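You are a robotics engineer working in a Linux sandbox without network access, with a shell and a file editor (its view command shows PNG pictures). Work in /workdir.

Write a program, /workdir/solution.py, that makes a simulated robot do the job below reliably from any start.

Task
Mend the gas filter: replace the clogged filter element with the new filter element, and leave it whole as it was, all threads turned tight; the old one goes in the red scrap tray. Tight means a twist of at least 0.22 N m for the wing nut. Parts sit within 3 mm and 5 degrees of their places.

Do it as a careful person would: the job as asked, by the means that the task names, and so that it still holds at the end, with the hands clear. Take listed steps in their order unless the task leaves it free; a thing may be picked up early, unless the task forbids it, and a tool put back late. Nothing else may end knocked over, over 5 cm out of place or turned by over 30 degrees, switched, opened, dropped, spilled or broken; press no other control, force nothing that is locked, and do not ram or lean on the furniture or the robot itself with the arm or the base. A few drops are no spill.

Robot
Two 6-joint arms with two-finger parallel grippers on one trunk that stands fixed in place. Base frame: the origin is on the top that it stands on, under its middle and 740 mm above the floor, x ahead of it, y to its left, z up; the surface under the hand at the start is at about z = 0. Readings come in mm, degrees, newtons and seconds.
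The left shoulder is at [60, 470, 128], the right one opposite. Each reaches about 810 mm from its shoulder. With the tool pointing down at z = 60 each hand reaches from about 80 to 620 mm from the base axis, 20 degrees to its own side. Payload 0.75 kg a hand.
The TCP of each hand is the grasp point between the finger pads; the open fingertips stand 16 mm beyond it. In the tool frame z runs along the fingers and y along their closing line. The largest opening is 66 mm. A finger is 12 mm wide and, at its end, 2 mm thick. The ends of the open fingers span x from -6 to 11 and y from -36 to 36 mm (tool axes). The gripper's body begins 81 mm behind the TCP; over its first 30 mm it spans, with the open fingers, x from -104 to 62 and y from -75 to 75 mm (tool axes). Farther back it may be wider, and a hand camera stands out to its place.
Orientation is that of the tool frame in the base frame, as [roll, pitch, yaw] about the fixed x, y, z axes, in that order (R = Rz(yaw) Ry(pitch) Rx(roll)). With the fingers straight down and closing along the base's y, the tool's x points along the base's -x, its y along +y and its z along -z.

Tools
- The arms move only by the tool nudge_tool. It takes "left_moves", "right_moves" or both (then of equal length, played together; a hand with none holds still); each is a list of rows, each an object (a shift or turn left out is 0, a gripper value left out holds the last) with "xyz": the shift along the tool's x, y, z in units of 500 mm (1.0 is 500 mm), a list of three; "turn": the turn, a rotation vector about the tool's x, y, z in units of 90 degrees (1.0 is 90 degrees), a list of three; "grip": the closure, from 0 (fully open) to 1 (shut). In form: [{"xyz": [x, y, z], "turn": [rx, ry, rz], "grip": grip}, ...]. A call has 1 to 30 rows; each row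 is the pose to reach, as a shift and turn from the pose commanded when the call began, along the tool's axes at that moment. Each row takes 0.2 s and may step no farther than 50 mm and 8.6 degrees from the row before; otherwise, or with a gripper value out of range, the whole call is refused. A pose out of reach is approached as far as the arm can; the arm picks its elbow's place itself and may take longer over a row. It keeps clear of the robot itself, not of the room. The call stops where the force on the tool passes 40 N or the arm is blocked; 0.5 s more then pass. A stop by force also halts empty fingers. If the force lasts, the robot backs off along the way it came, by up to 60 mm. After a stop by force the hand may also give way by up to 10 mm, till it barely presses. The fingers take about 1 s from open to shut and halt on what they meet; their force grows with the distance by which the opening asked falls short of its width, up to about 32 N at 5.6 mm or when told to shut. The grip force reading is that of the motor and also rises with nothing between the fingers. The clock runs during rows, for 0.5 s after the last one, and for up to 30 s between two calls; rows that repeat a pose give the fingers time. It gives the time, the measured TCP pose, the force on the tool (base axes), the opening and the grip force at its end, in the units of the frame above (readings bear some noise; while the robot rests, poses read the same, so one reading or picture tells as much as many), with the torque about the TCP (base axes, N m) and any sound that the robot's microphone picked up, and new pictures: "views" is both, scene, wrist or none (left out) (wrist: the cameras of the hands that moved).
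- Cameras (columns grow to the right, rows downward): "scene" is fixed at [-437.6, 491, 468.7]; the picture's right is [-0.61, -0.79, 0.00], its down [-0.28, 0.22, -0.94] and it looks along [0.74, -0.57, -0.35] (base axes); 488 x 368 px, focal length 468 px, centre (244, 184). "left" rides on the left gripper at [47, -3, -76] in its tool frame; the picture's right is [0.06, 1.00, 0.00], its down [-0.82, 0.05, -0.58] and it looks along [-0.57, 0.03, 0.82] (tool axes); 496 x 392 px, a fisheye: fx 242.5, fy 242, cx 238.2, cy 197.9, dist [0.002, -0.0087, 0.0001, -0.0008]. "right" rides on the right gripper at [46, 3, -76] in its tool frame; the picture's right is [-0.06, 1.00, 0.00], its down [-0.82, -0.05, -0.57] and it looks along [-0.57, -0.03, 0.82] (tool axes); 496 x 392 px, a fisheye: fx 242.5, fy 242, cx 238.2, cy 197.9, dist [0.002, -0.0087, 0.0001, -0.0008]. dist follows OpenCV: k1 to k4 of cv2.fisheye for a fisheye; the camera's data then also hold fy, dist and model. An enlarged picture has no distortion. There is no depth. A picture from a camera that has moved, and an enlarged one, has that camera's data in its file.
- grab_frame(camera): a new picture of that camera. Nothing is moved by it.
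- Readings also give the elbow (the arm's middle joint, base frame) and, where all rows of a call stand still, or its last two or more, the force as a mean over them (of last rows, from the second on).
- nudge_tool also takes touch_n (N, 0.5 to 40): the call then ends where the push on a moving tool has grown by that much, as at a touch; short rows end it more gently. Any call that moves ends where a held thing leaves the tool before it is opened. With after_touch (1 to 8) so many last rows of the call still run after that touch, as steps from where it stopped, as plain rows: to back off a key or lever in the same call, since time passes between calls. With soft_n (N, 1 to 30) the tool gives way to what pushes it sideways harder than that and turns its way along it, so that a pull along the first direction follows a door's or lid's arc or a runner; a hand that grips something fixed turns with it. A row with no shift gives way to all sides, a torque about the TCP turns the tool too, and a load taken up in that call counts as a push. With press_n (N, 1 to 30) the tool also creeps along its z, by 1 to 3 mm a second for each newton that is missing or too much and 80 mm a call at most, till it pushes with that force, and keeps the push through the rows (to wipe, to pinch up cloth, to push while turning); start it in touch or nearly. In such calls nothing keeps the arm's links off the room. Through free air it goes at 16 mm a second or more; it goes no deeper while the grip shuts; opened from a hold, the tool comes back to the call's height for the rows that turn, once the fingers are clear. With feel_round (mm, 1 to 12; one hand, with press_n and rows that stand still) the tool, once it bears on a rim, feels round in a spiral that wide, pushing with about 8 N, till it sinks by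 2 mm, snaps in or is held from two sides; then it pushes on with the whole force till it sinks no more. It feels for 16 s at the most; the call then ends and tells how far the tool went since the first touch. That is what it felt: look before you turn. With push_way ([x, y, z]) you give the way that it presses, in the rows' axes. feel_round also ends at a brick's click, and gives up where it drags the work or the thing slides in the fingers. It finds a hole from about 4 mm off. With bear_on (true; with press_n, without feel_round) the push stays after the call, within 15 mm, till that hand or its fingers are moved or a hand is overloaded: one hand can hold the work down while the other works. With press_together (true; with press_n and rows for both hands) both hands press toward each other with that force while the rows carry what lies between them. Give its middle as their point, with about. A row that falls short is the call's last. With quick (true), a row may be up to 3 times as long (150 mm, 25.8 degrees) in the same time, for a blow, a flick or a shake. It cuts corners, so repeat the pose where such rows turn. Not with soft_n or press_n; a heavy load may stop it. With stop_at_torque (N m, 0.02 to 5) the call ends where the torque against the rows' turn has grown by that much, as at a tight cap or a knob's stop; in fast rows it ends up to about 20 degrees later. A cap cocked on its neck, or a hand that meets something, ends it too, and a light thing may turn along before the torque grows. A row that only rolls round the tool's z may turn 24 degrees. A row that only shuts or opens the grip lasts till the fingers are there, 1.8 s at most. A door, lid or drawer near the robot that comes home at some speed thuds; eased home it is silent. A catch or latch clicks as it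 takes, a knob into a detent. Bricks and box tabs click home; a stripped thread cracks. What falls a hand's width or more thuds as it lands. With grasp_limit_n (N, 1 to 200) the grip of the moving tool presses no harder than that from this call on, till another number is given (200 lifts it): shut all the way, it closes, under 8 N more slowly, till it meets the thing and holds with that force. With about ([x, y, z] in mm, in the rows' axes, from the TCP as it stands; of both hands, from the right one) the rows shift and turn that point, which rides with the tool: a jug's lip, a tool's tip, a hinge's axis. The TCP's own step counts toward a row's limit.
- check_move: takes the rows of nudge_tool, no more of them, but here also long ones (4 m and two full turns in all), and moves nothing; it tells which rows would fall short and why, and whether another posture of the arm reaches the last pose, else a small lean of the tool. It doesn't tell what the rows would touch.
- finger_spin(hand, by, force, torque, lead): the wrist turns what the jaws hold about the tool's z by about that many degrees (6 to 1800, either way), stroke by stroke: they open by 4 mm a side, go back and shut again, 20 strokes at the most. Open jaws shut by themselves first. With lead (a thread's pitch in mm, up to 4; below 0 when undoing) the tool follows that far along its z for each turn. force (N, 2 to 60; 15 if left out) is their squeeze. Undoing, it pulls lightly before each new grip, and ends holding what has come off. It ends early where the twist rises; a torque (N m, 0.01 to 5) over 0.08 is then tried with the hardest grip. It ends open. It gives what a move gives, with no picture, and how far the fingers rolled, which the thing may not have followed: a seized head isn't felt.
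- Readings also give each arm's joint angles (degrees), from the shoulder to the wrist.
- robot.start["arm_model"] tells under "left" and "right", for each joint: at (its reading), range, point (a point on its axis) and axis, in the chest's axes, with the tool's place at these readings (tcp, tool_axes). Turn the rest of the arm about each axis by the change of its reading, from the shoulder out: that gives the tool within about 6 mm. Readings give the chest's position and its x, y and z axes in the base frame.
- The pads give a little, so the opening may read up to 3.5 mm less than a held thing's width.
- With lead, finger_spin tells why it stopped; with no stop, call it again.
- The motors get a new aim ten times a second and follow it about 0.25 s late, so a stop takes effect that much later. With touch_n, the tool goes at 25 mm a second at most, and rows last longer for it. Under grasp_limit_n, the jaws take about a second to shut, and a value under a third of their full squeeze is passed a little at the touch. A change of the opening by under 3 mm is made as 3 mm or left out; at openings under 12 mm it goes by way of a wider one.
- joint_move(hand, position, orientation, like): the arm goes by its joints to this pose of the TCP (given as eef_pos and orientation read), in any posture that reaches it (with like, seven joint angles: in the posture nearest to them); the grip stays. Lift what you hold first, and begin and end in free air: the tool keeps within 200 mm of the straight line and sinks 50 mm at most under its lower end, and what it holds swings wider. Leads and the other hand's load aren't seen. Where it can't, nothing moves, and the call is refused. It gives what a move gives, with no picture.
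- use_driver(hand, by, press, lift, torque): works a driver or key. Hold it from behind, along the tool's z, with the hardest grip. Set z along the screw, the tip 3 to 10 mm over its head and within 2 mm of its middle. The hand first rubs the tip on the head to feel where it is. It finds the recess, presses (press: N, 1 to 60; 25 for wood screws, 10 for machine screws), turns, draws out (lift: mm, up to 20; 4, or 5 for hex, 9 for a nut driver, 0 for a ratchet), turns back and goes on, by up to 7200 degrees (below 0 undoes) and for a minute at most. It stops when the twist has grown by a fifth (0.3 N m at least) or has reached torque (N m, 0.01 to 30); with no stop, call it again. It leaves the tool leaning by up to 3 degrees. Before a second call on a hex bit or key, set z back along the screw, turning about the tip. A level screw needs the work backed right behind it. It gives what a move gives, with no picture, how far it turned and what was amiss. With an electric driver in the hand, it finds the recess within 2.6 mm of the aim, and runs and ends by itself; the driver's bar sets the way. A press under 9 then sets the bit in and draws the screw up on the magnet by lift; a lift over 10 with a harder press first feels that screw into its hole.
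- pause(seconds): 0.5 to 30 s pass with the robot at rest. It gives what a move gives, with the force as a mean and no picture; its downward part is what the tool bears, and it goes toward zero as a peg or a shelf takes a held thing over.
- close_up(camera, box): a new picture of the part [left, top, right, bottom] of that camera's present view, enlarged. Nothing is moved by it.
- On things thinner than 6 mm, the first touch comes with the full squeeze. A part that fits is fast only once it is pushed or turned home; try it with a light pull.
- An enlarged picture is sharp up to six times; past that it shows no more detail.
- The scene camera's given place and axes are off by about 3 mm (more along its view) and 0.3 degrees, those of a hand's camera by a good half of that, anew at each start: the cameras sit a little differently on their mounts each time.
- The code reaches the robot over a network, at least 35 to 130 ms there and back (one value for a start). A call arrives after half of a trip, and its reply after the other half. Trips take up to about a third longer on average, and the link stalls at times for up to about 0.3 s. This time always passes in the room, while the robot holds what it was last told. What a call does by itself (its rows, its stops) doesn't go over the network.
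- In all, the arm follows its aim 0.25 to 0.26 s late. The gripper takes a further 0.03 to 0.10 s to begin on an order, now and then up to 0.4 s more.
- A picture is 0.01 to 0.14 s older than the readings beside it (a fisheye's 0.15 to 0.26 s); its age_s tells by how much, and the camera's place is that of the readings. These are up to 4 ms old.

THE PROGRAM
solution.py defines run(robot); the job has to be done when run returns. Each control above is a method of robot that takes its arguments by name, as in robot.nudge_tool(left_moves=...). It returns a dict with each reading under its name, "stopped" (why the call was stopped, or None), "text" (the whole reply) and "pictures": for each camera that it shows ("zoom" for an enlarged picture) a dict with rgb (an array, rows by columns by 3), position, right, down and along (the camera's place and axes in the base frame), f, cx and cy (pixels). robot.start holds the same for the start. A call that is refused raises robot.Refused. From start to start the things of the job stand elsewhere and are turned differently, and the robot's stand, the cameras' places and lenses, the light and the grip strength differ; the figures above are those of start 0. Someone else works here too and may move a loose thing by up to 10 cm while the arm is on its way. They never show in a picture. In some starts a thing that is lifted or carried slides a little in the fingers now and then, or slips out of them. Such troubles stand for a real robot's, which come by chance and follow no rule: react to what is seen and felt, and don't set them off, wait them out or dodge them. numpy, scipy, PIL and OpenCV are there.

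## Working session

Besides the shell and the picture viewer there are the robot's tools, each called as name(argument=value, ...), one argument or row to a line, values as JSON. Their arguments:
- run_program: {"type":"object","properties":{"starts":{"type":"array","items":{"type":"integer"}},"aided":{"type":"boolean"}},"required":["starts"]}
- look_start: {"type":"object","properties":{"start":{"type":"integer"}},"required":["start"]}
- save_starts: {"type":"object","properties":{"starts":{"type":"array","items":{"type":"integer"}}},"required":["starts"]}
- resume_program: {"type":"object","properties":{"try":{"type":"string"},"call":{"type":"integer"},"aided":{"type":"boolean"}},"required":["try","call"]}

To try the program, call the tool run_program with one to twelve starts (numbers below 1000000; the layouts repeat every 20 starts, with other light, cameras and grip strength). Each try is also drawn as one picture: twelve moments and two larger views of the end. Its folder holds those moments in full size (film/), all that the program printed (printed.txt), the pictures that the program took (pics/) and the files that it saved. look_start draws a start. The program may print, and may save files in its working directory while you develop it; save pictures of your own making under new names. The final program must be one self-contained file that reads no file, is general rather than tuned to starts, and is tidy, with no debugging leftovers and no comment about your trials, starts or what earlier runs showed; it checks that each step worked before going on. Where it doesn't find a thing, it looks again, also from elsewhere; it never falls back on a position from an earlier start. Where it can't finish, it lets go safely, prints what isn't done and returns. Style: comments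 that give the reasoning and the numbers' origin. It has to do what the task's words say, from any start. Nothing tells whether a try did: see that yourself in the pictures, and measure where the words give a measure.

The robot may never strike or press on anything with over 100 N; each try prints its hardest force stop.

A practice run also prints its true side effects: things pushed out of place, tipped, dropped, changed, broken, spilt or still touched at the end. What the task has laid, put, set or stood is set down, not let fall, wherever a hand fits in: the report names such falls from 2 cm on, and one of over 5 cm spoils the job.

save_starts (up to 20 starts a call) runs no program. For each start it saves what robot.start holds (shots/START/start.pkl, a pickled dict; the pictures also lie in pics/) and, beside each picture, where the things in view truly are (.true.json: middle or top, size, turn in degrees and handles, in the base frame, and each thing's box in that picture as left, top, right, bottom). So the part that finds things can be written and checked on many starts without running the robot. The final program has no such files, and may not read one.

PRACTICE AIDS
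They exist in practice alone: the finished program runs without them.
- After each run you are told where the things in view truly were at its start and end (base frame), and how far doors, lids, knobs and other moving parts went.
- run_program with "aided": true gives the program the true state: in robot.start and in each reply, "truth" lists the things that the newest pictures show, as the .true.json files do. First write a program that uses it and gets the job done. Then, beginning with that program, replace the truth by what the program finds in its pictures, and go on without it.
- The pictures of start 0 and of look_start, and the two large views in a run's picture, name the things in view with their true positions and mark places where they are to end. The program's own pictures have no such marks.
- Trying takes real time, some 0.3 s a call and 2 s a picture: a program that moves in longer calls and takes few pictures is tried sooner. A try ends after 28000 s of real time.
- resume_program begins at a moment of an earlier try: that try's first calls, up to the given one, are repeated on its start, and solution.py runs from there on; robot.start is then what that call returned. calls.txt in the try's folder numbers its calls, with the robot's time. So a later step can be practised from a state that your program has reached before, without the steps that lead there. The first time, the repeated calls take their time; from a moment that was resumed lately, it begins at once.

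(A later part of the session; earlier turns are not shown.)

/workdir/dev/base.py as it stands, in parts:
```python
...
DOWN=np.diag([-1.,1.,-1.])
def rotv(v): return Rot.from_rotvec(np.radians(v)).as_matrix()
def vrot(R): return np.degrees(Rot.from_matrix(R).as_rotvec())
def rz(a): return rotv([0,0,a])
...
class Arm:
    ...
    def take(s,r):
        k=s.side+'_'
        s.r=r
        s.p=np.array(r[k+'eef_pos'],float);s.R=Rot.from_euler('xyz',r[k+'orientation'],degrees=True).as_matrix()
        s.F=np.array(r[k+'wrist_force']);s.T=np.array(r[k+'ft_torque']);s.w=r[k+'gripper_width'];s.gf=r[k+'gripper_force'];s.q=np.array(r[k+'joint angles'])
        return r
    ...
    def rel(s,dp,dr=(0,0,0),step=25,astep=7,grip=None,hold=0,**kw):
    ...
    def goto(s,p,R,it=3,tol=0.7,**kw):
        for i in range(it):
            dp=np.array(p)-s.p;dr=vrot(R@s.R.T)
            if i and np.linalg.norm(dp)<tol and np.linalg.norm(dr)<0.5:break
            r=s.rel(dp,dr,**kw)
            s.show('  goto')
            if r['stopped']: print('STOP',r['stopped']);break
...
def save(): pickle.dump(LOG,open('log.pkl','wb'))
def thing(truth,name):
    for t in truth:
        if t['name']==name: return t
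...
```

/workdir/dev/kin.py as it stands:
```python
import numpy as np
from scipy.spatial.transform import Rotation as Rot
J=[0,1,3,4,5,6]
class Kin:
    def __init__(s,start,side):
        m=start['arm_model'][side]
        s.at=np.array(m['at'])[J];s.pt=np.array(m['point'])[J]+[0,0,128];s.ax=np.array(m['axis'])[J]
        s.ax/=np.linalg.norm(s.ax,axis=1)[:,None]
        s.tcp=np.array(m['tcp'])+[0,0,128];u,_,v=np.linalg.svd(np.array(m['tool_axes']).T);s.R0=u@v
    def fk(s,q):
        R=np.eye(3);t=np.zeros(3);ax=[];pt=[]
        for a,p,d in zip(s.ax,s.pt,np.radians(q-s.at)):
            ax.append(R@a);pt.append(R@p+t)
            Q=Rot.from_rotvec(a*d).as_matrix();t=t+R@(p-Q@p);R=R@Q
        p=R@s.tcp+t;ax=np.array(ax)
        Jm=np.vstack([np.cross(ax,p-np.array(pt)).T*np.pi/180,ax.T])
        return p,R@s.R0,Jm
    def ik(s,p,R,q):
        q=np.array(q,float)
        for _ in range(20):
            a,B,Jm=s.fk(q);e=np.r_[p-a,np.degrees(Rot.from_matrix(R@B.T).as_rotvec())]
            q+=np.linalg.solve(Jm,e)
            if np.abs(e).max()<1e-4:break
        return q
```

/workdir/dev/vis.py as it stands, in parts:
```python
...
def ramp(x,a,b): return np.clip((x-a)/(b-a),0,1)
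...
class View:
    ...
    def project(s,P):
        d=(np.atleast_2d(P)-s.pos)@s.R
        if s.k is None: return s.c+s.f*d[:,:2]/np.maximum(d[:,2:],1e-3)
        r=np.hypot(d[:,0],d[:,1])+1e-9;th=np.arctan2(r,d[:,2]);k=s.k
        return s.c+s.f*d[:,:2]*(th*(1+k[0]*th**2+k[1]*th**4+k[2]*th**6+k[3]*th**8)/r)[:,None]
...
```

View /tmp/a.png

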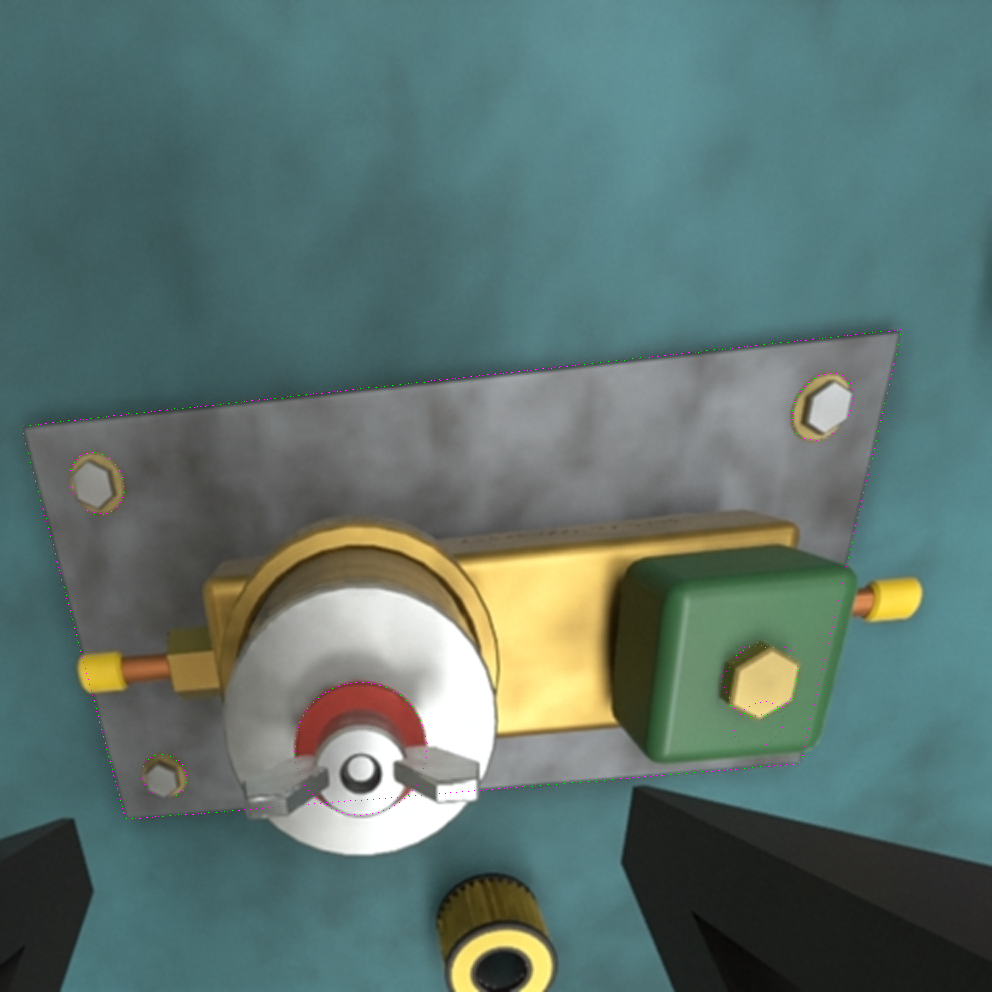

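```bash
cd /workdir; cat > dev/a2.py <<'EOF'
import sys,copy;sys.path.insert(0,'/workdir/dev')
from tools import *;from vis import *;from kin import *
def model():
    M=[(box(-50,50,-75,125,0,4),'grey dark','teal','-teal')]
    M+=[(cyl(11,100,102.5),'red','grey','red')]
    M+=[(box(-18,18,54,90,48,80),'green','-green','green')]
    return M
def moved(v,x,p):
    w=copy.copy(v);Q=rotv(x[3:6]);w.R=Q@v.R0;w.pos=p+x[:3]+Q@(v.pos0-p);return w
for s in range(20):
  st=pickle.load(open(f'shots/{s}/start.pkl','rb'))
  c=np.array(thing(json.load(open(f'shots/{s}/pics/000_scene.true.json'))['things'],'filter bowl')['centre'])*[1,1,0]
  for side in('right','left'):
    v=View(st['pictures'][side]);p=np.array(st[side+'_eef_pos'])
    def scene(x):
        w=moved(v,x,p);return [(w,V+c,*r) for V,*r in model()]
    x,info=fit(scene,np.zeros(6),[5]*3+[5]*3,(25,20,10,5,3,3))
    if info['n'][0]>35: print(s,side,x,info['n'],round(info['rms'],2),info['sd'])
EOF
python3 dev/a2.py
cat > dev/e2.py <<'EOF'
def run(robot):
    A=Arm(robot,'right');L=Arm(robot,'left');K=Kin(robot.start,'right')
    c=np.array(thing(robot.start['truth'],'filter bowl')['centre']);c[2]=0
    if L.p[1]<300:L.rel([0,250,0])
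    A.goto(c+[0,0,180],DOWN,it=2)
    q0=K.ik(A.cp,A.cR,A.q[J])
    D=[]
    def jgo(q,hold=0):
        p,R,_=K.fk(q);A.rel(p-A.cp,vrot(R@A.cR.T),hold=hold)
        qm=K.ik(A.p,A.R,A.q[J]);D.append((A.r['clock'],q.copy(),qm,A.F,A.T,A.p,A.cp));print(A.r['clock'],q-q0,qm-q0,qm-q,A.F)
    for d in list(np.arange(0,2.01,.2))+list(np.arange(1.8,-2.01,-.2))+list(np.arange(-1.8,0.01,.2)):
        jgo(q0+d*np.array([1,1,1,1,1,1.]))
    for k in range(4):
        A.take(robot.pause(seconds=1));qm=K.ik(A.p,A.R,A.q[J]);print('pause',qm-q0,A.p)
    for d in [3,-3,3,0,-3,0,1,1,1,1,-1,-1,-1]:
        jgo(q0+d*np.array([1,1,1,1,1,1.]))
    pickle.dump(D,open('D.pkl','wb'))
EOF
cat dev/base.py dev/kin.py dev/e2.py > solution.py
```

```text
0 right [-1.25 -1.63 -3.89  0.39  0.35 -1.54] [94, 8, 5] 0.26 [1.18 1.42 1.17 0.31 0.26 0.18]
0 left [-2.29 -0.5   1.21 -1.78  0.7  -0.62] [81, 7, 1] 0.2 [2.08 2.11 1.68 0.42 0.39 0.22]
1 right [ 0.91 -3.76 -1.38  0.56  1.62  2.63] [50, 6, 4] 0.25 [1.91 1.74 1.94 0.36 0.41 0.27]
1 left [-0.98 -3.07 -4.52 -0.2  -2.11 -0.41] [50, 0, 0] 0.16 [4.65 4.19 3.12 0.88 1.   0.26]
3 right [ 3.04 -5.14 -3.08 -2.1  -0.21  0.81] [90, 8, 5] 0.29 [1.51 1.64 1.49 0.36 0.32 0.19]
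3 left [-2.38 -4.37  0.49 -1.28 -1.71 -2.02] [91, 8, 0] 0.22 [1.48 1.83 1.22 0.39 0.3  0.2 ]
5 right [ 1.99 -5.23 -0.49 -2.27 -0.08 -4.16] [52, 7, 1] 0.12 [1.63 1.61 1.82 0.35 0.36 0.25]
5 left [ 5.87 -2.19 -4.01  3.32 -4.72  0.06] [59, 11, 9] 0.28 [1.23 1.3  1.11 0.28 0.26 0.22]
6 right [-0.76  1.5  -0.92  1.67  0.73 -5.09] [57, 8, 1] 0.32 [1.54 1.54 1.47 0.33 0.36 0.28]
6 left [-2.18 -2.7  -3.06 -1.58 -0.74  1.28] [85, 9, 9] 0.28 [1.44 1.77 1.49 0.39 0.29 0.2 ]
7 right [-0.16 -1.59 -1.26  0.36  0.08  1.16] [48, 5, 3] 0.27 [3.13 2.5  3.26 0.42 0.53 0.39]
8 right [-2.21 -0.67 -2.55  1.39  0.71 -0.08] [77, 5, 3] 0.23 [2.19 2.08 2.02 0.4  0.39 0.24]
8 left [ 2.71 -5.49 -3.42 -4.47  0.99  1.37] [95, 3, 8] 0.28 [2.11 1.94 1.2  0.41 0.46 0.19]
9 right [-1.68 -4.11  1.38  0.14  1.84 -2.59] [67, 6, 2] 0.19 [1.96 2.16 2.44 0.42 0.36 0.28]
10 right [-0.71 -1.31  2.18  1.62  0.25 -2.58] [65, 6, 11] 0.32 [2.58 2.02 2.55 0.38 0.42 0.27]
11 right [-2.27  2.42 -1.06  1.21 -1.88 -0.53] [85, 5, 0] 0.24 [2.04 2.17 1.42 0.41 0.39 0.23]
11 left [ 2.56  2.08 -0.27  1.66  2.03 -0.69] [93, 6, 10] 0.35 [1.8  1.85 1.32 0.39 0.38 0.2 ]
12 right [-0.04 -1.23 -2.28 -0.39  2.43 -1.71] [44, 5, 1] 0.27 [2.9  2.77 2.92 0.52 0.54 0.33]
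13 right [ 3.99  0.14 -7.45 -3.79 -2.72 -3.6 ] [94, 4, 0] 0.36 [2.62 3.16 1.51 0.59 0.52 0.23]
13 left [ 0.19 -3.13 -2.32 -0.17  0.21  6.41] [62, 8, 7] 0.28 [1.43 1.66 1.48 0.36 0.3  0.23]
14 right [-0.89  2.35 -4.6   0.54 -1.24  2.57] [90, 9, 1] 0.23 [1.29 1.29 1.25 0.29 0.28 0.2 ]
14 left [-1.55  1.02  0.74 -2.23  1.53  1.24] [77, 7, 7] 0.26 [1.85 2.04 2.01 0.46 0.36 0.22]
15 right [ 0.82 -0.74 -4.02 -0.36  1.85  1.28] [73, 4, 10] 0.38 [2.85 3.02 2.76 0.53 0.46 0.26]
16 right [-4.61  1.65  3.4   9.65  7.21 -0.23] [83, 2, 9] 0.23 [2.36 1.92 1.77 0.42 0.46 0.21]
16 left [ 0.94  1.68  1.26 -0.48  1.17 -2.51] [92, 8, 4] 0.25 [1.45 1.65 1.19 0.35 0.29 0.2 ]
17 right [-2.5  -0.2   0.24  1.51 -0.6   1.22] [73, 4, 9] 0.33 [2.97 2.82 2.37 0.48 0.48 0.26]
18 right [-0.86  3.7  -1.56  2.01 -0.52  1.73] [57, 6, 0] 0.16 [1.59 1.72 1.34 0.36 0.37 0.25]
18 left [-0.59  0.64  1.98  2.26 -1.39  0.94] [71, 5, 11] 0.36 [1.55 2.29 1.84 0.48 0.35 0.22]
19 right [ 0.38  0.17 -2.84 -1.51 -2.46  2.26] [72, 9, 6] 0.24 [1.67 1.48 1.82 0.33 0.33 0.24]
```

run_program(
  starts=[0,7],
  aided=true,
)

```text
start 0: the program ran to its end; ended at 57 s after 61 calls; force stops 0; side effects: none; picture: runs/004_start0/film.png
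truly, at the start (base frame, mm): new filter element middle [367.0, -25.0, 16.0], turned 37.0 degrees; filter bowl middle [270.0, -60.0, 77.0], turned -90.0 degrees; red fibre washer middle [270.0, -60.0, 101.0], turned -90.0 degrees; wing nut middle [270.0, -60.0, 112.0], turned -90.0 degrees; scrap top [159.0, 147.0, 4.0], turned -82.0 degrees; red scrap tray middle [159.0, 147.0, 15.0], turned -82.0 degrees; washer stand middle [330.0, -300.0, 13.0], turned -90.0 degrees; leaflet middle [546.0, 30.0, 133.0], turned -78.0 degrees
truly, at the end (base frame, mm): new filter element middle [367.0, -25.0, 16.0], turned 37.0 degrees; filter bowl middle [270.0, -60.0, 77.0], turned -90.0 degrees; red fibre washer middle [270.0, -60.0, 101.0], turned -90.0 degrees; wing nut middle [270.0, -60.0, 112.0], turned -90.0 degrees; scrap top [159.0, 147.0, 4.0], turned -82.0 degrees; leaflet middle [546.0, 30.0, 133.0], turned -78.0 degrees; red scrap tray middle [159.0, 147.0, 15.0], turned -82.0 degrees; washer stand middle [330.0, -300.0, 13.0], turned -90.0 degrees
.19 -0.78 -1.52 -1.08 -0.77 -1.2 ] [-0.19  0.22 -0.52 -0.08  0.23 -0.2 ] [-0.5 -0.1 -1. ]
33.9 [-0.8 -0.8 -0.8 -0.8 -0.8 -0.8] [-0.76 -0.76 -1.47 -1.11 -0.61 -0.67] [ 0.04  0.04 -0.67 -0.31  0.19  0.13] [1.1 1.5 0.8]
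34.6 [-0.6 -0.6 -0.6 -0.6 -0.6 -0.6] [-0.78 -0.86 -1.21 -0.8  -0.49 -0.68] [-0.18 -0.26 -0.61 -0.2   0.11 -0.08] [ 1.  -0.5  2. ]
35.4 [-0.4 -0.4 -0.4 -0.4 -0.4 -0.4] [-0.41 -0.81 -0.97 -0.78 -0.42 -0.31] [-0.01 -0.41 -0.57 -0.38 -0.02  0.09] [1.5 0.9 2.1]
36.1 [-0.2 -0.2 -0.2 -0.2 -0.2 -0.2] [-0.2  -0.62 -0.84 -0.75  0.06 -0.09] [-0.   -0.42 -0.64 -0.55  0.26  0.11] [ 0.4 -0.4  1.8]
36.9 [ 0.  0.  0. -0.  0.  0.] [-0.18 -0.43 -0.55 -0.31  0.26 -0.08] [-0.18 -0.43 -0.55 -0.31  0.26 -0.08] [-0.4 -2.   1. ]
pause [-0.2  -0.35 -0.61 -0.26  0.37 -0.09] [272.7 -60.3 180.7]
pause [-0.15 -0.28 -0.65 -0.31  0.44 -0.04] [272.5 -60.2 180.4]
pause [-0.14 -0.31 -0.55 -0.31  0.37 -0.03] [272.4 -60.3 180.1]
pause [-0.13 -0.32 -0.5  -0.31  0.33 -0.02] [272.3 -60.3 179.9]
44.3 [3. 3. 3. 3. 3. 3.] [3.04 2.6  2.2  2.48 3.27 3.08] [ 0.04 -0.4  -0.8  -0.52  0.27  0.08] [ 0.1 -1.   1.8]
45.9 [-3. -3. -3. -3. -3. -3.] [-2.83 -1.67 -3.18 -3.04 -2.31 -3.01] [ 0.17  1.33 -0.18 -0.04  0.69 -0.01] [ 0.9  2.6 -2.5]
47.5 [3. 3. 3. 3. 3. 3.] [2.88 2.71 1.92 2.64 3.52 2.9 ] [-0.12 -0.29 -1.08 -0.36  0.52 -0.1 ] [0.6 0.9 2.4]
48.6 [0. 0. 0. 0. 0. 0.] [ 0.29  1.13  0.19 -0.18  0.6   0.38] [ 0.29  1.13  0.19 -0.18  0.6   0.38] [ 0.9  2.5 -3.2]
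49.8 [-3. -3. -3. -3. -3. -3.] [-2.86 -1.96 -2.77 -2.8  -2.64 -3.05] [ 0.14  1.04  0.23  0.2   0.36 -0.05] [ 1.2  3.2 -3.4]
51.0 [0. 0. 0. 0. 0. 0.] [-0.01 -0.35 -0.82 -0.35  0.31 -0.01] [-0.01 -0.35 -0.82 -0.35  0.31 -0.01] [-0.4 -0.2  2.7]
51.7 [1. 1. 1. 1. 1. 1.] [1.12 0.67 0.22 0.48 1.12 1.18] [ 0.12 -0.33 -0.78 -0.52  0.12  0.18] [-0.1  0.7  2.2]
52.5 [1. 1. 1. 1. 1. 1.] [1.12 0.65 0.39 0.53 1.1  1.17] [ 0.12 -0.35 -0.61 -0.47  0.1   0.17] [1.3 0.2 1.9]
53.2 [1. 1. 1. 1. 1. 1.] [1.13 0.7  0.35 0.48 1.17 1.18] [ 0.13 -0.3  -0.65 -0.52  0.17  0.18] [ 0.8 -0.7  0.6]
54.0 [1. 1. 1. 1. 1. 1.] [1.14 0.67 0.42 0.48 1.14 1.19] [ 0.14 -0.33 -0.58 -0.52  0.14  0.19] [0.  0.  0.9]
55.0 [-1. -1. -1. -1. -1. -1.] [-0.81  0.57 -1.49 -0.97 -0.04 -0.78] [ 0.19  1.57 -0.49  0.03  0.96  0.22] [ 2.   2.7 -2.3]
55.7 [-1. -1. -1. -1. -1. -1.] [-0.79  0.31 -1.5  -1.   -0.35 -0.77] [ 0.21  1.31 -0.5   0.    0.65  0.23] [4.3 7.7 0.1]
56.5 [-1. -1. -1. -1. -1. -1.] [-0.79  0.31 -1.54 -1.   -0.31 -0.77] [ 0.21  1.31 -0.54  0.    0.69  0.23] [ 3.2  7.9 -0.5]

start 7: the program ran to its end; ended at 54 s after 60 calls; force stops 0; side effects: none; picture: runs/004_start7/film.png
truly, at the start (base frame, mm): new filter element middle [180.0, -336.0, 16.0], turned 58.0 degrees; filter bowl middle [170.0, -160.0, 77.0], turned -90.0 degrees; red fibre washer middle [170.0, -160.0, 101.0], turned -90.0 degrees; wing nut middle [170.0, -160.0, 112.0], turned -90.0 degrees; scrap top [170.0, 98.0, 4.0], turned -94.0 degrees; washer stand middle [230.0, -400.0, 13.0], turned -90.0 degrees; pipe tee middle [561.0, 400.0, 24.0], turned -65.0 degrees; length of timber middle [560.0, -620.0, 19.0], turned -94.0 degrees
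truly, at the end (base frame, mm): new filter element middle [180.0, -336.0, 16.0], turned 58.0 degrees; filter bowl middle [170.0, -160.0, 77.0], turned -90.0 degrees; red fibre washer middle [170.0, -160.0, 101.0], turned -90.0 degrees; wing nut middle [170.0, -160.0, 112.0], turned -90.0 degrees; scrap top [170.0, 98.0, 4.0], turned -94.0 degrees; leaflet middle [417.0, -75.0, 133.0], turned -83.0 degrees; washer stand middle [230.0, -400.0, 13.0], turned -90.0 degrees; red scrap tray middle [170.0, 98.0, 15.0], turned -94.0 degrees; pipe tee middle [561.0, 400.0, 24.0], turned -65.0 degrees
.02 -1.08 -0.92 -1.72 -1.17 -0.69] [-0.02 -0.08  0.08 -0.72 -0.17  0.31] [1.2 0.3 2. ]
32.6 [-0.8 -0.8 -0.8 -0.8 -0.8 -0.8] [-0.79 -0.79 -0.87 -1.69 -1.06 -0.45] [ 0.01  0.01 -0.07 -0.89 -0.26  0.35] [0.9 0.2 3.3]
33.4 [-0.6 -0.6 -0.6 -0.6 -0.6 -0.6] [-0.54 -0.66 -0.71 -1.59 -0.78 -0.2 ] [ 0.06 -0.06 -0.11 -0.99 -0.18  0.4 ] [-0.5  0.6  1.9]
34.2 [-0.4 -0.4 -0.4 -0.4 -0.4 -0.4] [-0.25 -0.53 -0.4  -1.45 -0.73  0.08] [ 0.15 -0.13 -0.   -1.05 -0.33  0.48] [0.7 0.9 2.3]
35.0 [-0.2 -0.2 -0.2 -0.2 -0.2 -0.2] [ 0.01 -0.21 -0.37 -1.12 -0.22  0.19] [ 0.21 -0.01 -0.17 -0.92 -0.02  0.39] [ 1.3 -0.7  2.5]
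35.7 [ 0.  0.  0. -0.  0.  0.] [ 0.21  0.04 -0.03 -0.94 -0.12  0.27] [ 0.21  0.04 -0.03 -0.94 -0.12  0.27] [-0.4 -0.1  2.6]
pause [ 0.23  0.01  0.07 -0.94 -0.19  0.29] [ 170.1 -157.4  181.4]
pause [ 0.26  0.07  0.06 -0.97 -0.14  0.34] [ 170.  -157.4  181.1]
pause [ 0.26  0.06  0.11 -0.97 -0.18  0.33] [ 170.  -157.5  180.9]
pause [ 0.23  0.11  0.11 -0.91 -0.11  0.29] [ 169.9 -157.7  180.6]
42.9 [3. 3. 3. 3. 3. 3.] [2.88 2.46 3.32 1.94 2.55 2.9 ] [-0.12 -0.54  0.32 -1.06 -0.45 -0.1 ] [1.1 0.3 1.4]
44.3 [-3. -3. -3. -3. -3. -3.] [-2.5  -2.38 -1.63 -3.26 -2.88 -2.43] [ 0.5   0.62  1.37 -0.26  0.12  0.57] [-0.2  1.6 -2.4]
45.7 [3. 3. 3. 3. 3. 3.] [3.06 2.65 2.93 1.97 2.82 3.39] [ 0.06 -0.35 -0.07 -1.03 -0.18  0.39] [0.7 0.8 1.6]
46.6 [0. 0. 0. 0. 0. 0.] [ 0.62  0.74  1.29 -0.6  -0.02  0.82] [ 0.62  0.74  1.29 -0.6  -0.02  0.82] [-0.3  1.9 -2.7]
47.6 [-3. -3. -3. -3. -3. -3.] [-2.52 -2.13 -1.69 -3.52 -3.26 -2.31] [ 0.48  0.87  1.31 -0.52 -0.26  0.69] [ 1.   2.1 -2.1]
48.6 [0. 0. 0. 0. 0. 0.] [ 0.15 -0.42  0.33 -0.83 -0.31 -0.  ] [ 0.15 -0.42  0.33 -0.83 -0.31 -0.  ] [0.  0.2 3.3]
49.3 [1. 1. 1. 1. 1. 1.] [1.08 0.86 1.06 0.16 0.75 1.23] [ 0.08 -0.14  0.06 -0.84 -0.25  0.23] [1.1 0.9 2.2]
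50.1 [1. 1. 1. 1. 1. 1.] [1.09 0.88 1.12 0.22 0.8  1.32] [ 0.09 -0.12  0.12 -0.78 -0.2   0.32] [0.9 0.4 2.2]
50.9 [1. 1. 1. 1. 1. 1.] [1.14 0.94 1.09 0.2  0.86 1.38] [ 0.14 -0.06  0.09 -0.8  -0.14  0.38] [0.6 0.1 1.3]
51.6 [1. 1. 1. 1. 1. 1.] [1.15 0.92 1.13 0.2  0.83 1.39] [ 0.15 -0.08  0.13 -0.8  -0.17  0.39] [0.6 0.  1.6]
52.6 [-1. -1. -1. -1. -1. -1.] [-0.58  0.02 -0.22 -1.6  -0.69 -0.61] [ 0.42  1.02  0.78 -0.6   0.31  0.39] [ 1.   1.4 -2.7]
53.4 [-1. -1. -1. -1. -1. -1.] [-0.57 -0.14 -0.17 -1.63 -0.8  -0.59] [ 0.43  0.86  0.83 -0.63  0.2   0.41] [ 0.4  1.8 -3. ]
54.1 [-1. -1. -1. -1. -1. -1.] [-0.58 -0.12 -0.23 -1.63 -0.76 -0.6 ] [ 0.42  0.88  0.77 -0.63  0.24  0.4 ] [ 0.9  1.9 -2.8]
```

```bash
cd /workdir; cat > dev/plot.py <<'EOF'
import numpy as np,cv2
from PIL import Image
def plot(panels,out,cols=3,W=500,H=300):
    rows=(len(panels)+cols-1)//cols;im=np.full((rows*H,cols*W,3),255,np.uint8)
    C=[(220,0,0),(0,130,0),(0,0,220),(200,120,0),(150,0,150),(0,150,150)]
    for k,(title,curves) in enumerate(panels):
        ox,oy=(k%cols)*W,(k//cols)*H
        xs=np.concatenate([c[0] for c in curves]);ys=np.concatenate([c[1] for c in curves])
        x0,x1,y0,y1=xs.min(),xs.max()+1e-9,ys.min(),ys.max()+1e-9
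        f=lambda x,y:(int(ox+45+(x-x0)/(x1-x0)*(W-55)),int(oy+H-20-(y-y0)/(y1-y0)*(H-40)))
        for y in np.linspace(y0,y1,5): cv2.line(im,f(x0,y),f(x1,y),(225,225,225));cv2.putText(im,f'{y:.2f}',(ox,f(x0,y)[1]),0,0.4,(0,0,0))
        for x in np.linspace(x0,x1,5)[:-1]: cv2.putText(im,f'{x:.1f}',(f(x,y0)[0],oy+H-5),0,0.4,(0,0,0))
        cv2.putText(im,title,(ox+60,oy+14),0,0.45,(0,0,0))
        for c,(x,y) in enumerate(curves):
            P=[f(a,b) for a,b in zip(x,y)]
            for a,b in zip(P,P[1:]):cv2.line(im,a,b,C[c%6],1,cv2.LINE_AA)
            for a in P:cv2.circle(im,a,2,C[c%6],-1)
    Image.fromarray(im).save(out)
EOF
python3 - <<'EOF'
import sys;sys.path.insert(0,'dev')
from plot import *;import pickle
P=[]
for s in(0,7):
    D=pickle.load(open(f'runs/004_start{s}/D.pkl','rb'))
    q=np.array([d[1] for d in D]);m=np.array([d[2] for d in D]);n=41
    for j in range(6):P.append((f's{s} j{j}',[(np.arange(n),(q-q[0])[:n,j]),(np.arange(n),(m-q[0])[:n,j]),(np.arange(n),(m-q)[:n,j])]))
plot(P,'/tmp/a.png',3,500,280)
EOF
```

```text
(no output)
```

View /tmp/a.png

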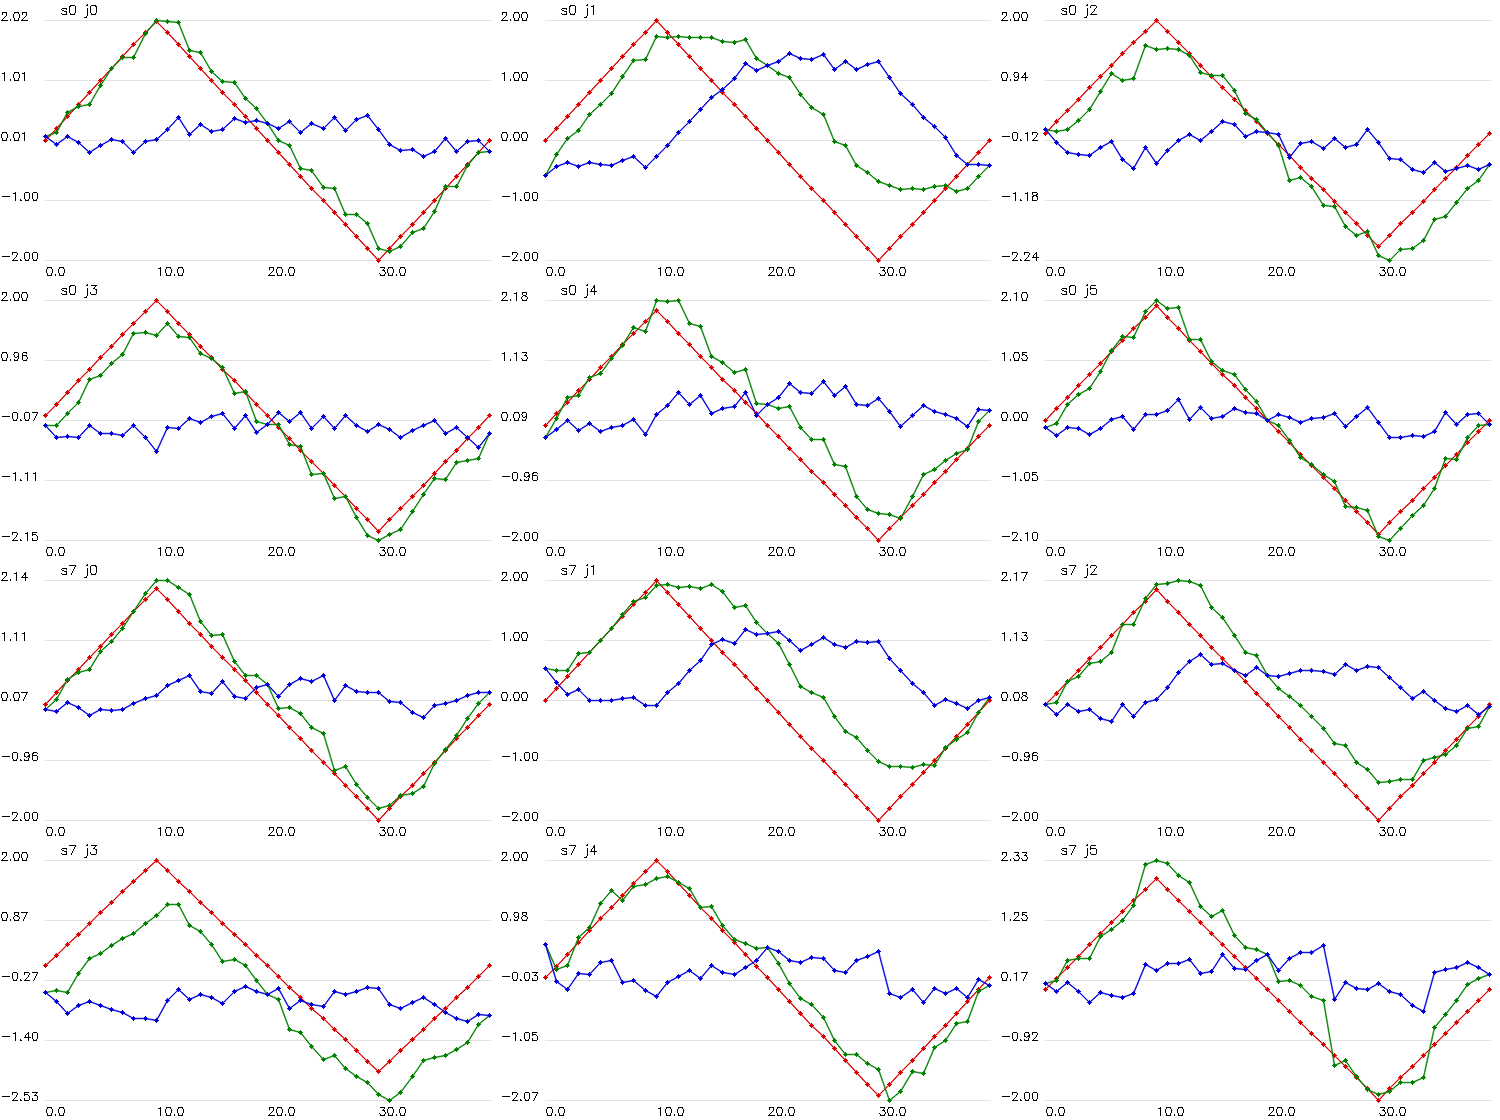

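```bash
cd /workdir; cat >> dev/base.py <<'EOF'
import builtins
_out=open('dbg.txt','a') if os.path.basename(os.getcwd()).count('_start') else None
def print(*a,**k):
    builtins.print(*a,file=_out,flush=True,**k)
EOF
cat > dev/e2.py <<'EOF'
def run(robot):
    A=Arm(robot,'right');L=Arm(robot,'left');K=Kin(robot.start,'right')
    c=np.array(thing(robot.start['truth'],'filter bowl')['centre']);c[2]=0
    if L.p[1]<300:L.rel([0,250,0])
    A.goto(c+[0,0,180],DOWN,it=2)
    q0=K.ik(A.cp,A.cR,A.q[J])
    D=[]
    def jgo(q,hold=0):
        p,R,_=K.fk(q);A.rel(p-A.cp,vrot(R@A.cR.T),hold=hold)
        qm=K.ik(A.p,A.R,A.q[J]);D.append((A.r['clock'],q.copy(),qm,A.F,A.T,A.p,A.cp))
    for d in list(np.arange(0,1.51,.05))+list(np.arange(1.45,-0.01,-.05)):
        jgo(q0+d*np.array([1,0,0,0,0,0.]))
    for d in list(np.arange(0,1.51,.05))+list(np.arange(1.45,-0.01,-.05)):
        jgo(q0+d*np.array([0,0,1,0,1,0.]),hold=3)
    pickle.dump(D,open('D.pkl','wb'))
EOF
cat dev/base.py dev/kin.py dev/e2.py > solution.py
```

```text
(no output)
```

run_program(
  starts=[0],
  aided=true,
)

```text
start 0: the program ran to its end; ended at 135 s after 125 calls; force stops 0; side effects: none; picture: runs/005_start0/film.png
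truly, at the start (base frame, mm): new filter element middle [367.0, -25.0, 16.0], turned 37.0 degrees; filter bowl middle [270.0, -60.0, 77.0], turned -90.0 degrees; red fibre washer middle [270.0, -60.0, 101.0], turned -90.0 degrees; wing nut middle [270.0, -60.0, 112.0], turned -90.0 degrees; scrap top [159.0, 147.0, 4.0], turned -82.0 degrees; red scrap tray middle [159.0, 147.0, 15.0], turned -82.0 degrees; washer stand middle [330.0, -300.0, 13.0], turned -90.0 degrees; leaflet middle [546.0, 30.0, 133.0], turned -78.0 degrees
truly, at the end (base frame, mm): new filter element middle [367.0, -25.0, 16.0], turned 37.0 degrees; filter bowl middle [270.0, -60.0, 77.0], turned -90.0 degrees; red fibre washer middle [270.0, -60.0, 101.0], turned -90.0 degrees; wing nut middle [270.0, -60.0, 112.0], turned -90.0 degrees; scrap top [159.0, 147.0, 4.0], turned -82.0 degrees; red scrap tray middle [159.0, 147.0, 15.0], turned -82.0 degrees; leaflet middle [546.0, 30.0, 133.0], turned -78.0 degrees; washer stand middle [330.0, -300.0, 13.0], turned -90.0 degrees
```

```bash
cd /workdir; python3 - <<'EOF'
import sys;sys.path.insert(0,'dev')
from plot import *;import pickle
P=[]
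for s in(0,):
    D=pickle.load(open(f'runs/005_start{s}/D.pkl','rb'))
    q=np.array([d[1] for d in D]);m=np.array([d[2] for d in D]);n=len(q)
    for j in range(6):P.append((f's{s} j{j}',[(np.arange(n),(q-q[0])[:n,j]),(np.arange(n),(m-q[0])[:n,j])]))
    p=np.array([d[5] for d in D]);cp=np.array([d[6] for d in D]);F=np.array([d[3] for d in D])
    P.append(('p-cp',[(np.arange(n),(p-cp)[:,j]) for j in range(3)]))
    P.append(('F',[(np.arange(n),F[:,j]) for j in range(3)]))
plot(P,'/tmp/a.png',2,750,260)
EOF
```

```text
(no output)
```

View /tmp/a.png

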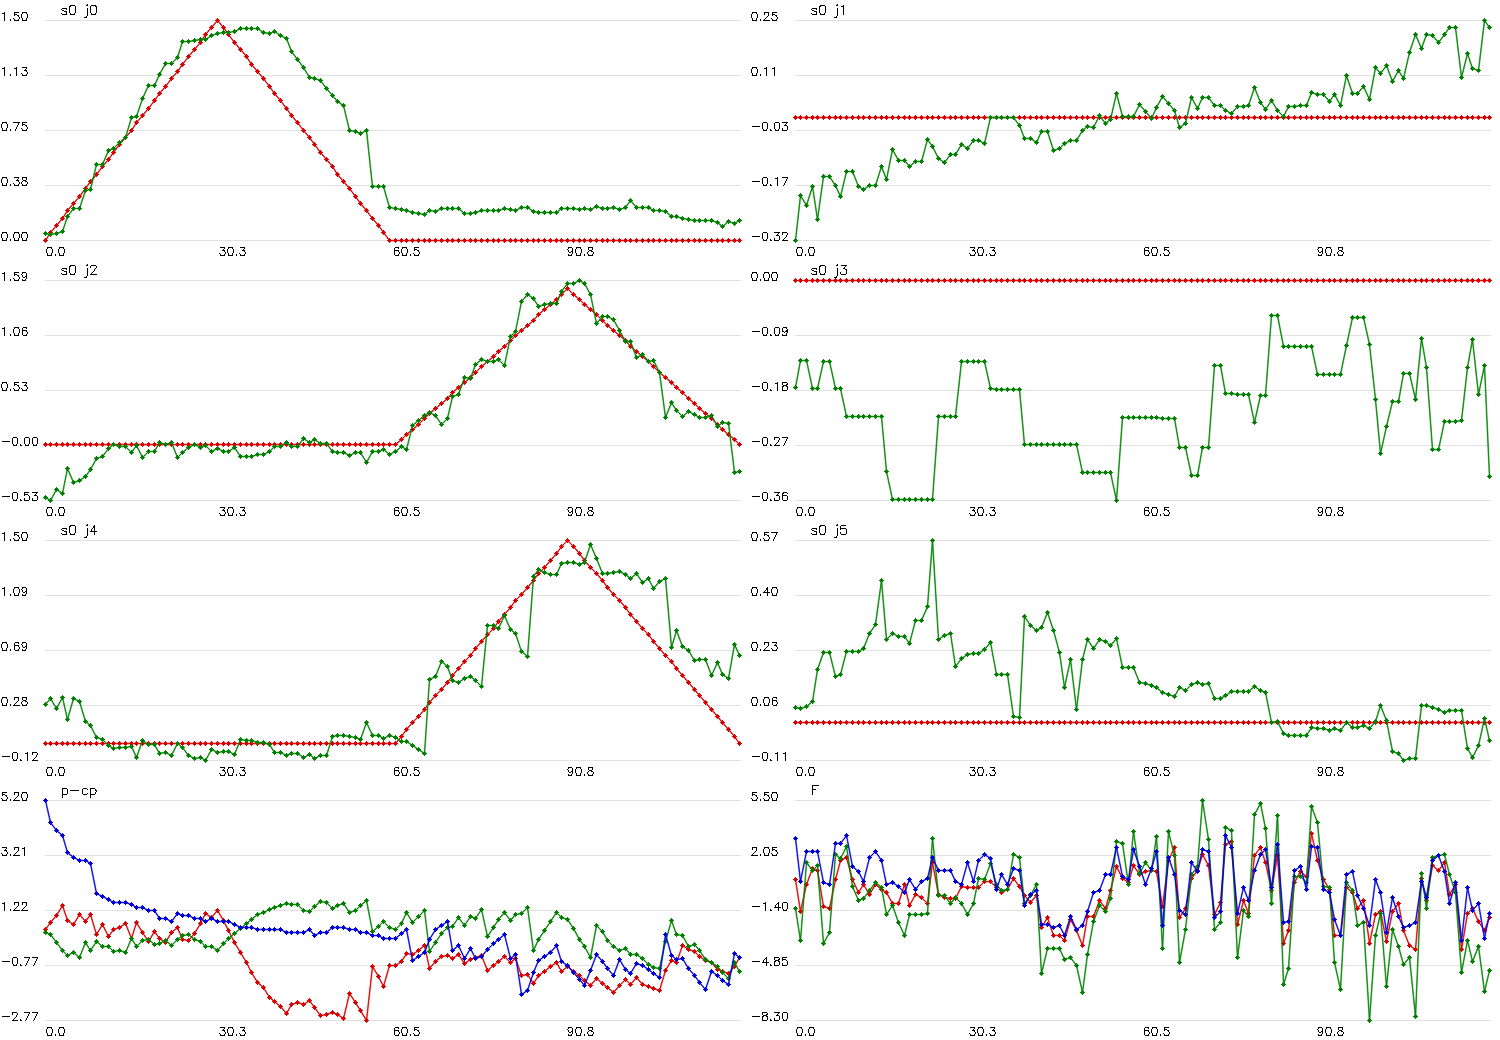

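```bash
cd /workdir; cat > dev/arm.py <<'EOF'
class Hand:
    def __init__(s,robot,side):
        s.robot=robot;s.side=side;s.K=Kin(robot.start,side)
        s.half=np.array([0.15,0.6,0.25,0.18,0.18,0.1]);s.slack=np.zeros(6);s.take(robot.start)
    def take(s,r):
        k=s.side+'_';s.r=r
        s.p=np.array(r[k+'eef_pos'],float);s.R=Rot.from_euler('xyz',r[k+'orientation'],degrees=True).as_matrix()
        s.F=np.array(r[k+'wrist_force']);s.T=np.array(r[k+'ft_torque']);s.w=r[k+'gripper_width'];s.gf=r[k+'gripper_force']
        s.q=s.K.ik(s.p,s.R,np.array(r[k+'joint angles'])[J])
        return r
    def nudge(s,rows,**kw):
        r=s.take(s.robot.nudge_tool(**{s.side+'_moves':rows},**kw))
        if r['stopped']: print('STOPPED',r['stopped'])
        return r
    def rel(s,dp,dr=(0,0,0),step=25,astep=7,grip=None,hold=0,**kw):
        dp=np.array(dp,float);dr=np.array(dr,float)
        n=int(max(1,np.ceil(np.linalg.norm(dp)/step),np.ceil(np.linalg.norm(dr)/astep)))
        assert n+hold<=30
        rows=[]
        for i in list(range(1,n+1))+[n]*hold:
            row={'xyz':list(s.R.T@dp*i/n/500),'turn':list(s.R.T@dr*i/n/90)}
            if grip is not None: row['grip']=grip
            rows.append(row)
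        return s.nudge(rows,**kw)
    def step(s,p,R,gain=1,**kw):
        q0=s.q.copy();q1=s.K.ik(p,R,q0);d=q1-q0
        near=s.K.ik(p*.9+s.p*.1,rotv(0.1*vrot(s.R@R.T))@R,q1)
        way=np.where(np.abs(d)>2,np.sign(q1-near),np.sign(d))
        act=ramp(np.abs(d),0.03,0.12)
        dc=d*gain+act*(way*s.half-s.slack)
        a,B,_=s.K.fk(q0+dc)
        r=s.rel(a-s.p,vrot(B@s.R.T),**kw)
        new=s.slack+dc-(s.q-q0)
        if np.abs(d).max()<8 and not r['stopped']:
            rev=(act>0.99)&(way*s.slack<-0.5*s.half)&(np.abs(d)>0.3)
            s.half=np.where(rev,np.clip(s.half+0.3*((new-s.slack)*way/2-s.half),0.03,1.2),s.half)
        s.slack=np.where((np.abs(s.q-q0)>0.25)&(np.sign(s.q-q0)==way)|(np.abs(d)>2),way*s.half,np.clip(new,-s.half,s.half))
        return r
    def goto(s,p,R,tol=0.6,ztol=1.0,it=8,**kw):
        p=np.array(p,float)
        for i in range(it):
            e=p-s.p;a=np.linalg.norm(vrot(R@s.R.T))
            if np.hypot(*e[:2])<tol and abs(e[2])<ztol and a<max(0.7,tol):break
            r=s.step(p,R,**kw)
            print('   ',s.p-p,vrot(s.R@R.T),s.half)
            if r['stopped']:break
        return i
    show=lambda s,tag='':print(tag,'t',s.r['clock'],'p',s.p,'rot',vrot(s.R@DOWN.T),'F',s.F,'T',s.T,'w',s.w,s.gf)
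    snap=Arm.snap
    def grip(s,g,**kw): return s.nudge([{'grip':g}],**kw)
EOF
cat > dev/e3.py <<'EOF'
def run(robot):
    A=Hand(robot,'right');L=Hand(robot,'left')
    c=np.array(thing(robot.start['truth'],'filter bowl')['centre']);c[2]=0
    if L.p[1]<400:L.rel([0,430-L.p[1],0])
    A.goto([A.p[0]-30,A.p[1],A.p[2]],DOWN,tol=5,ztol=5)
    for i,(d,yaw,tilt) in enumerate([((0,0,240),0,(0,0)),((0,0,160),0,(0,0)),((20,0,150),0,(0,0)),((0,0,160),60,(0,0)),((0,0,160),110-np.degrees(np.arctan2(c[1]+470,c[0]-60))+55,(0,0)),((0,0,160),0,(0,0)),((0,0,160),-60,(0,0)),
        ((0,0,160),0,(0,0)),((0,-120,160),0,(0,0)),((40,-240,160),0,(0,0)),((40,-200,70),60,(0,0)),((20,-130,70),0,(0,0)),((-60,-150,160),0,(0,0)),((-60,0,160),0,(0,-20)),((0,0,160),0,(15,0)),((0,0,160),0,(0,0))]):
        R=rotv([tilt[0],tilt[1],0])@rz(yaw)@DOWN
        print('target',c+d,yaw,tilt)
        if i==12: A.rel([0,0,90])
        n=A.goto(c+d,R)
        pic,tr=A.snap(i)
        uv=project(pic,np.array([[x,y,0] for x in(-55,55) for y in(-80,130)]+[[0,0,115]])+c)
        lo=np.maximum(uv.min(0)-15,0);hi=np.minimum(uv.max(0)+15,[496,392])
        if (hi-lo).min()>20:A.snap(i,[*lo,*hi])
    A.goto(c+[20,-130,250],DOWN,tol=5,ztol=5)
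    for g in(0,0.5,0.8):
        A.grip(g);A.show('grip')
        A.snap('f%.1f'%g)
        A.snap('f%.1f'%g,[140,120,340,260])
    save()
EOF
cat dev/base.py dev/kin.py dev/vis.py dev/arm.py dev/e3.py > solution.py
```

```text
(no output)
```

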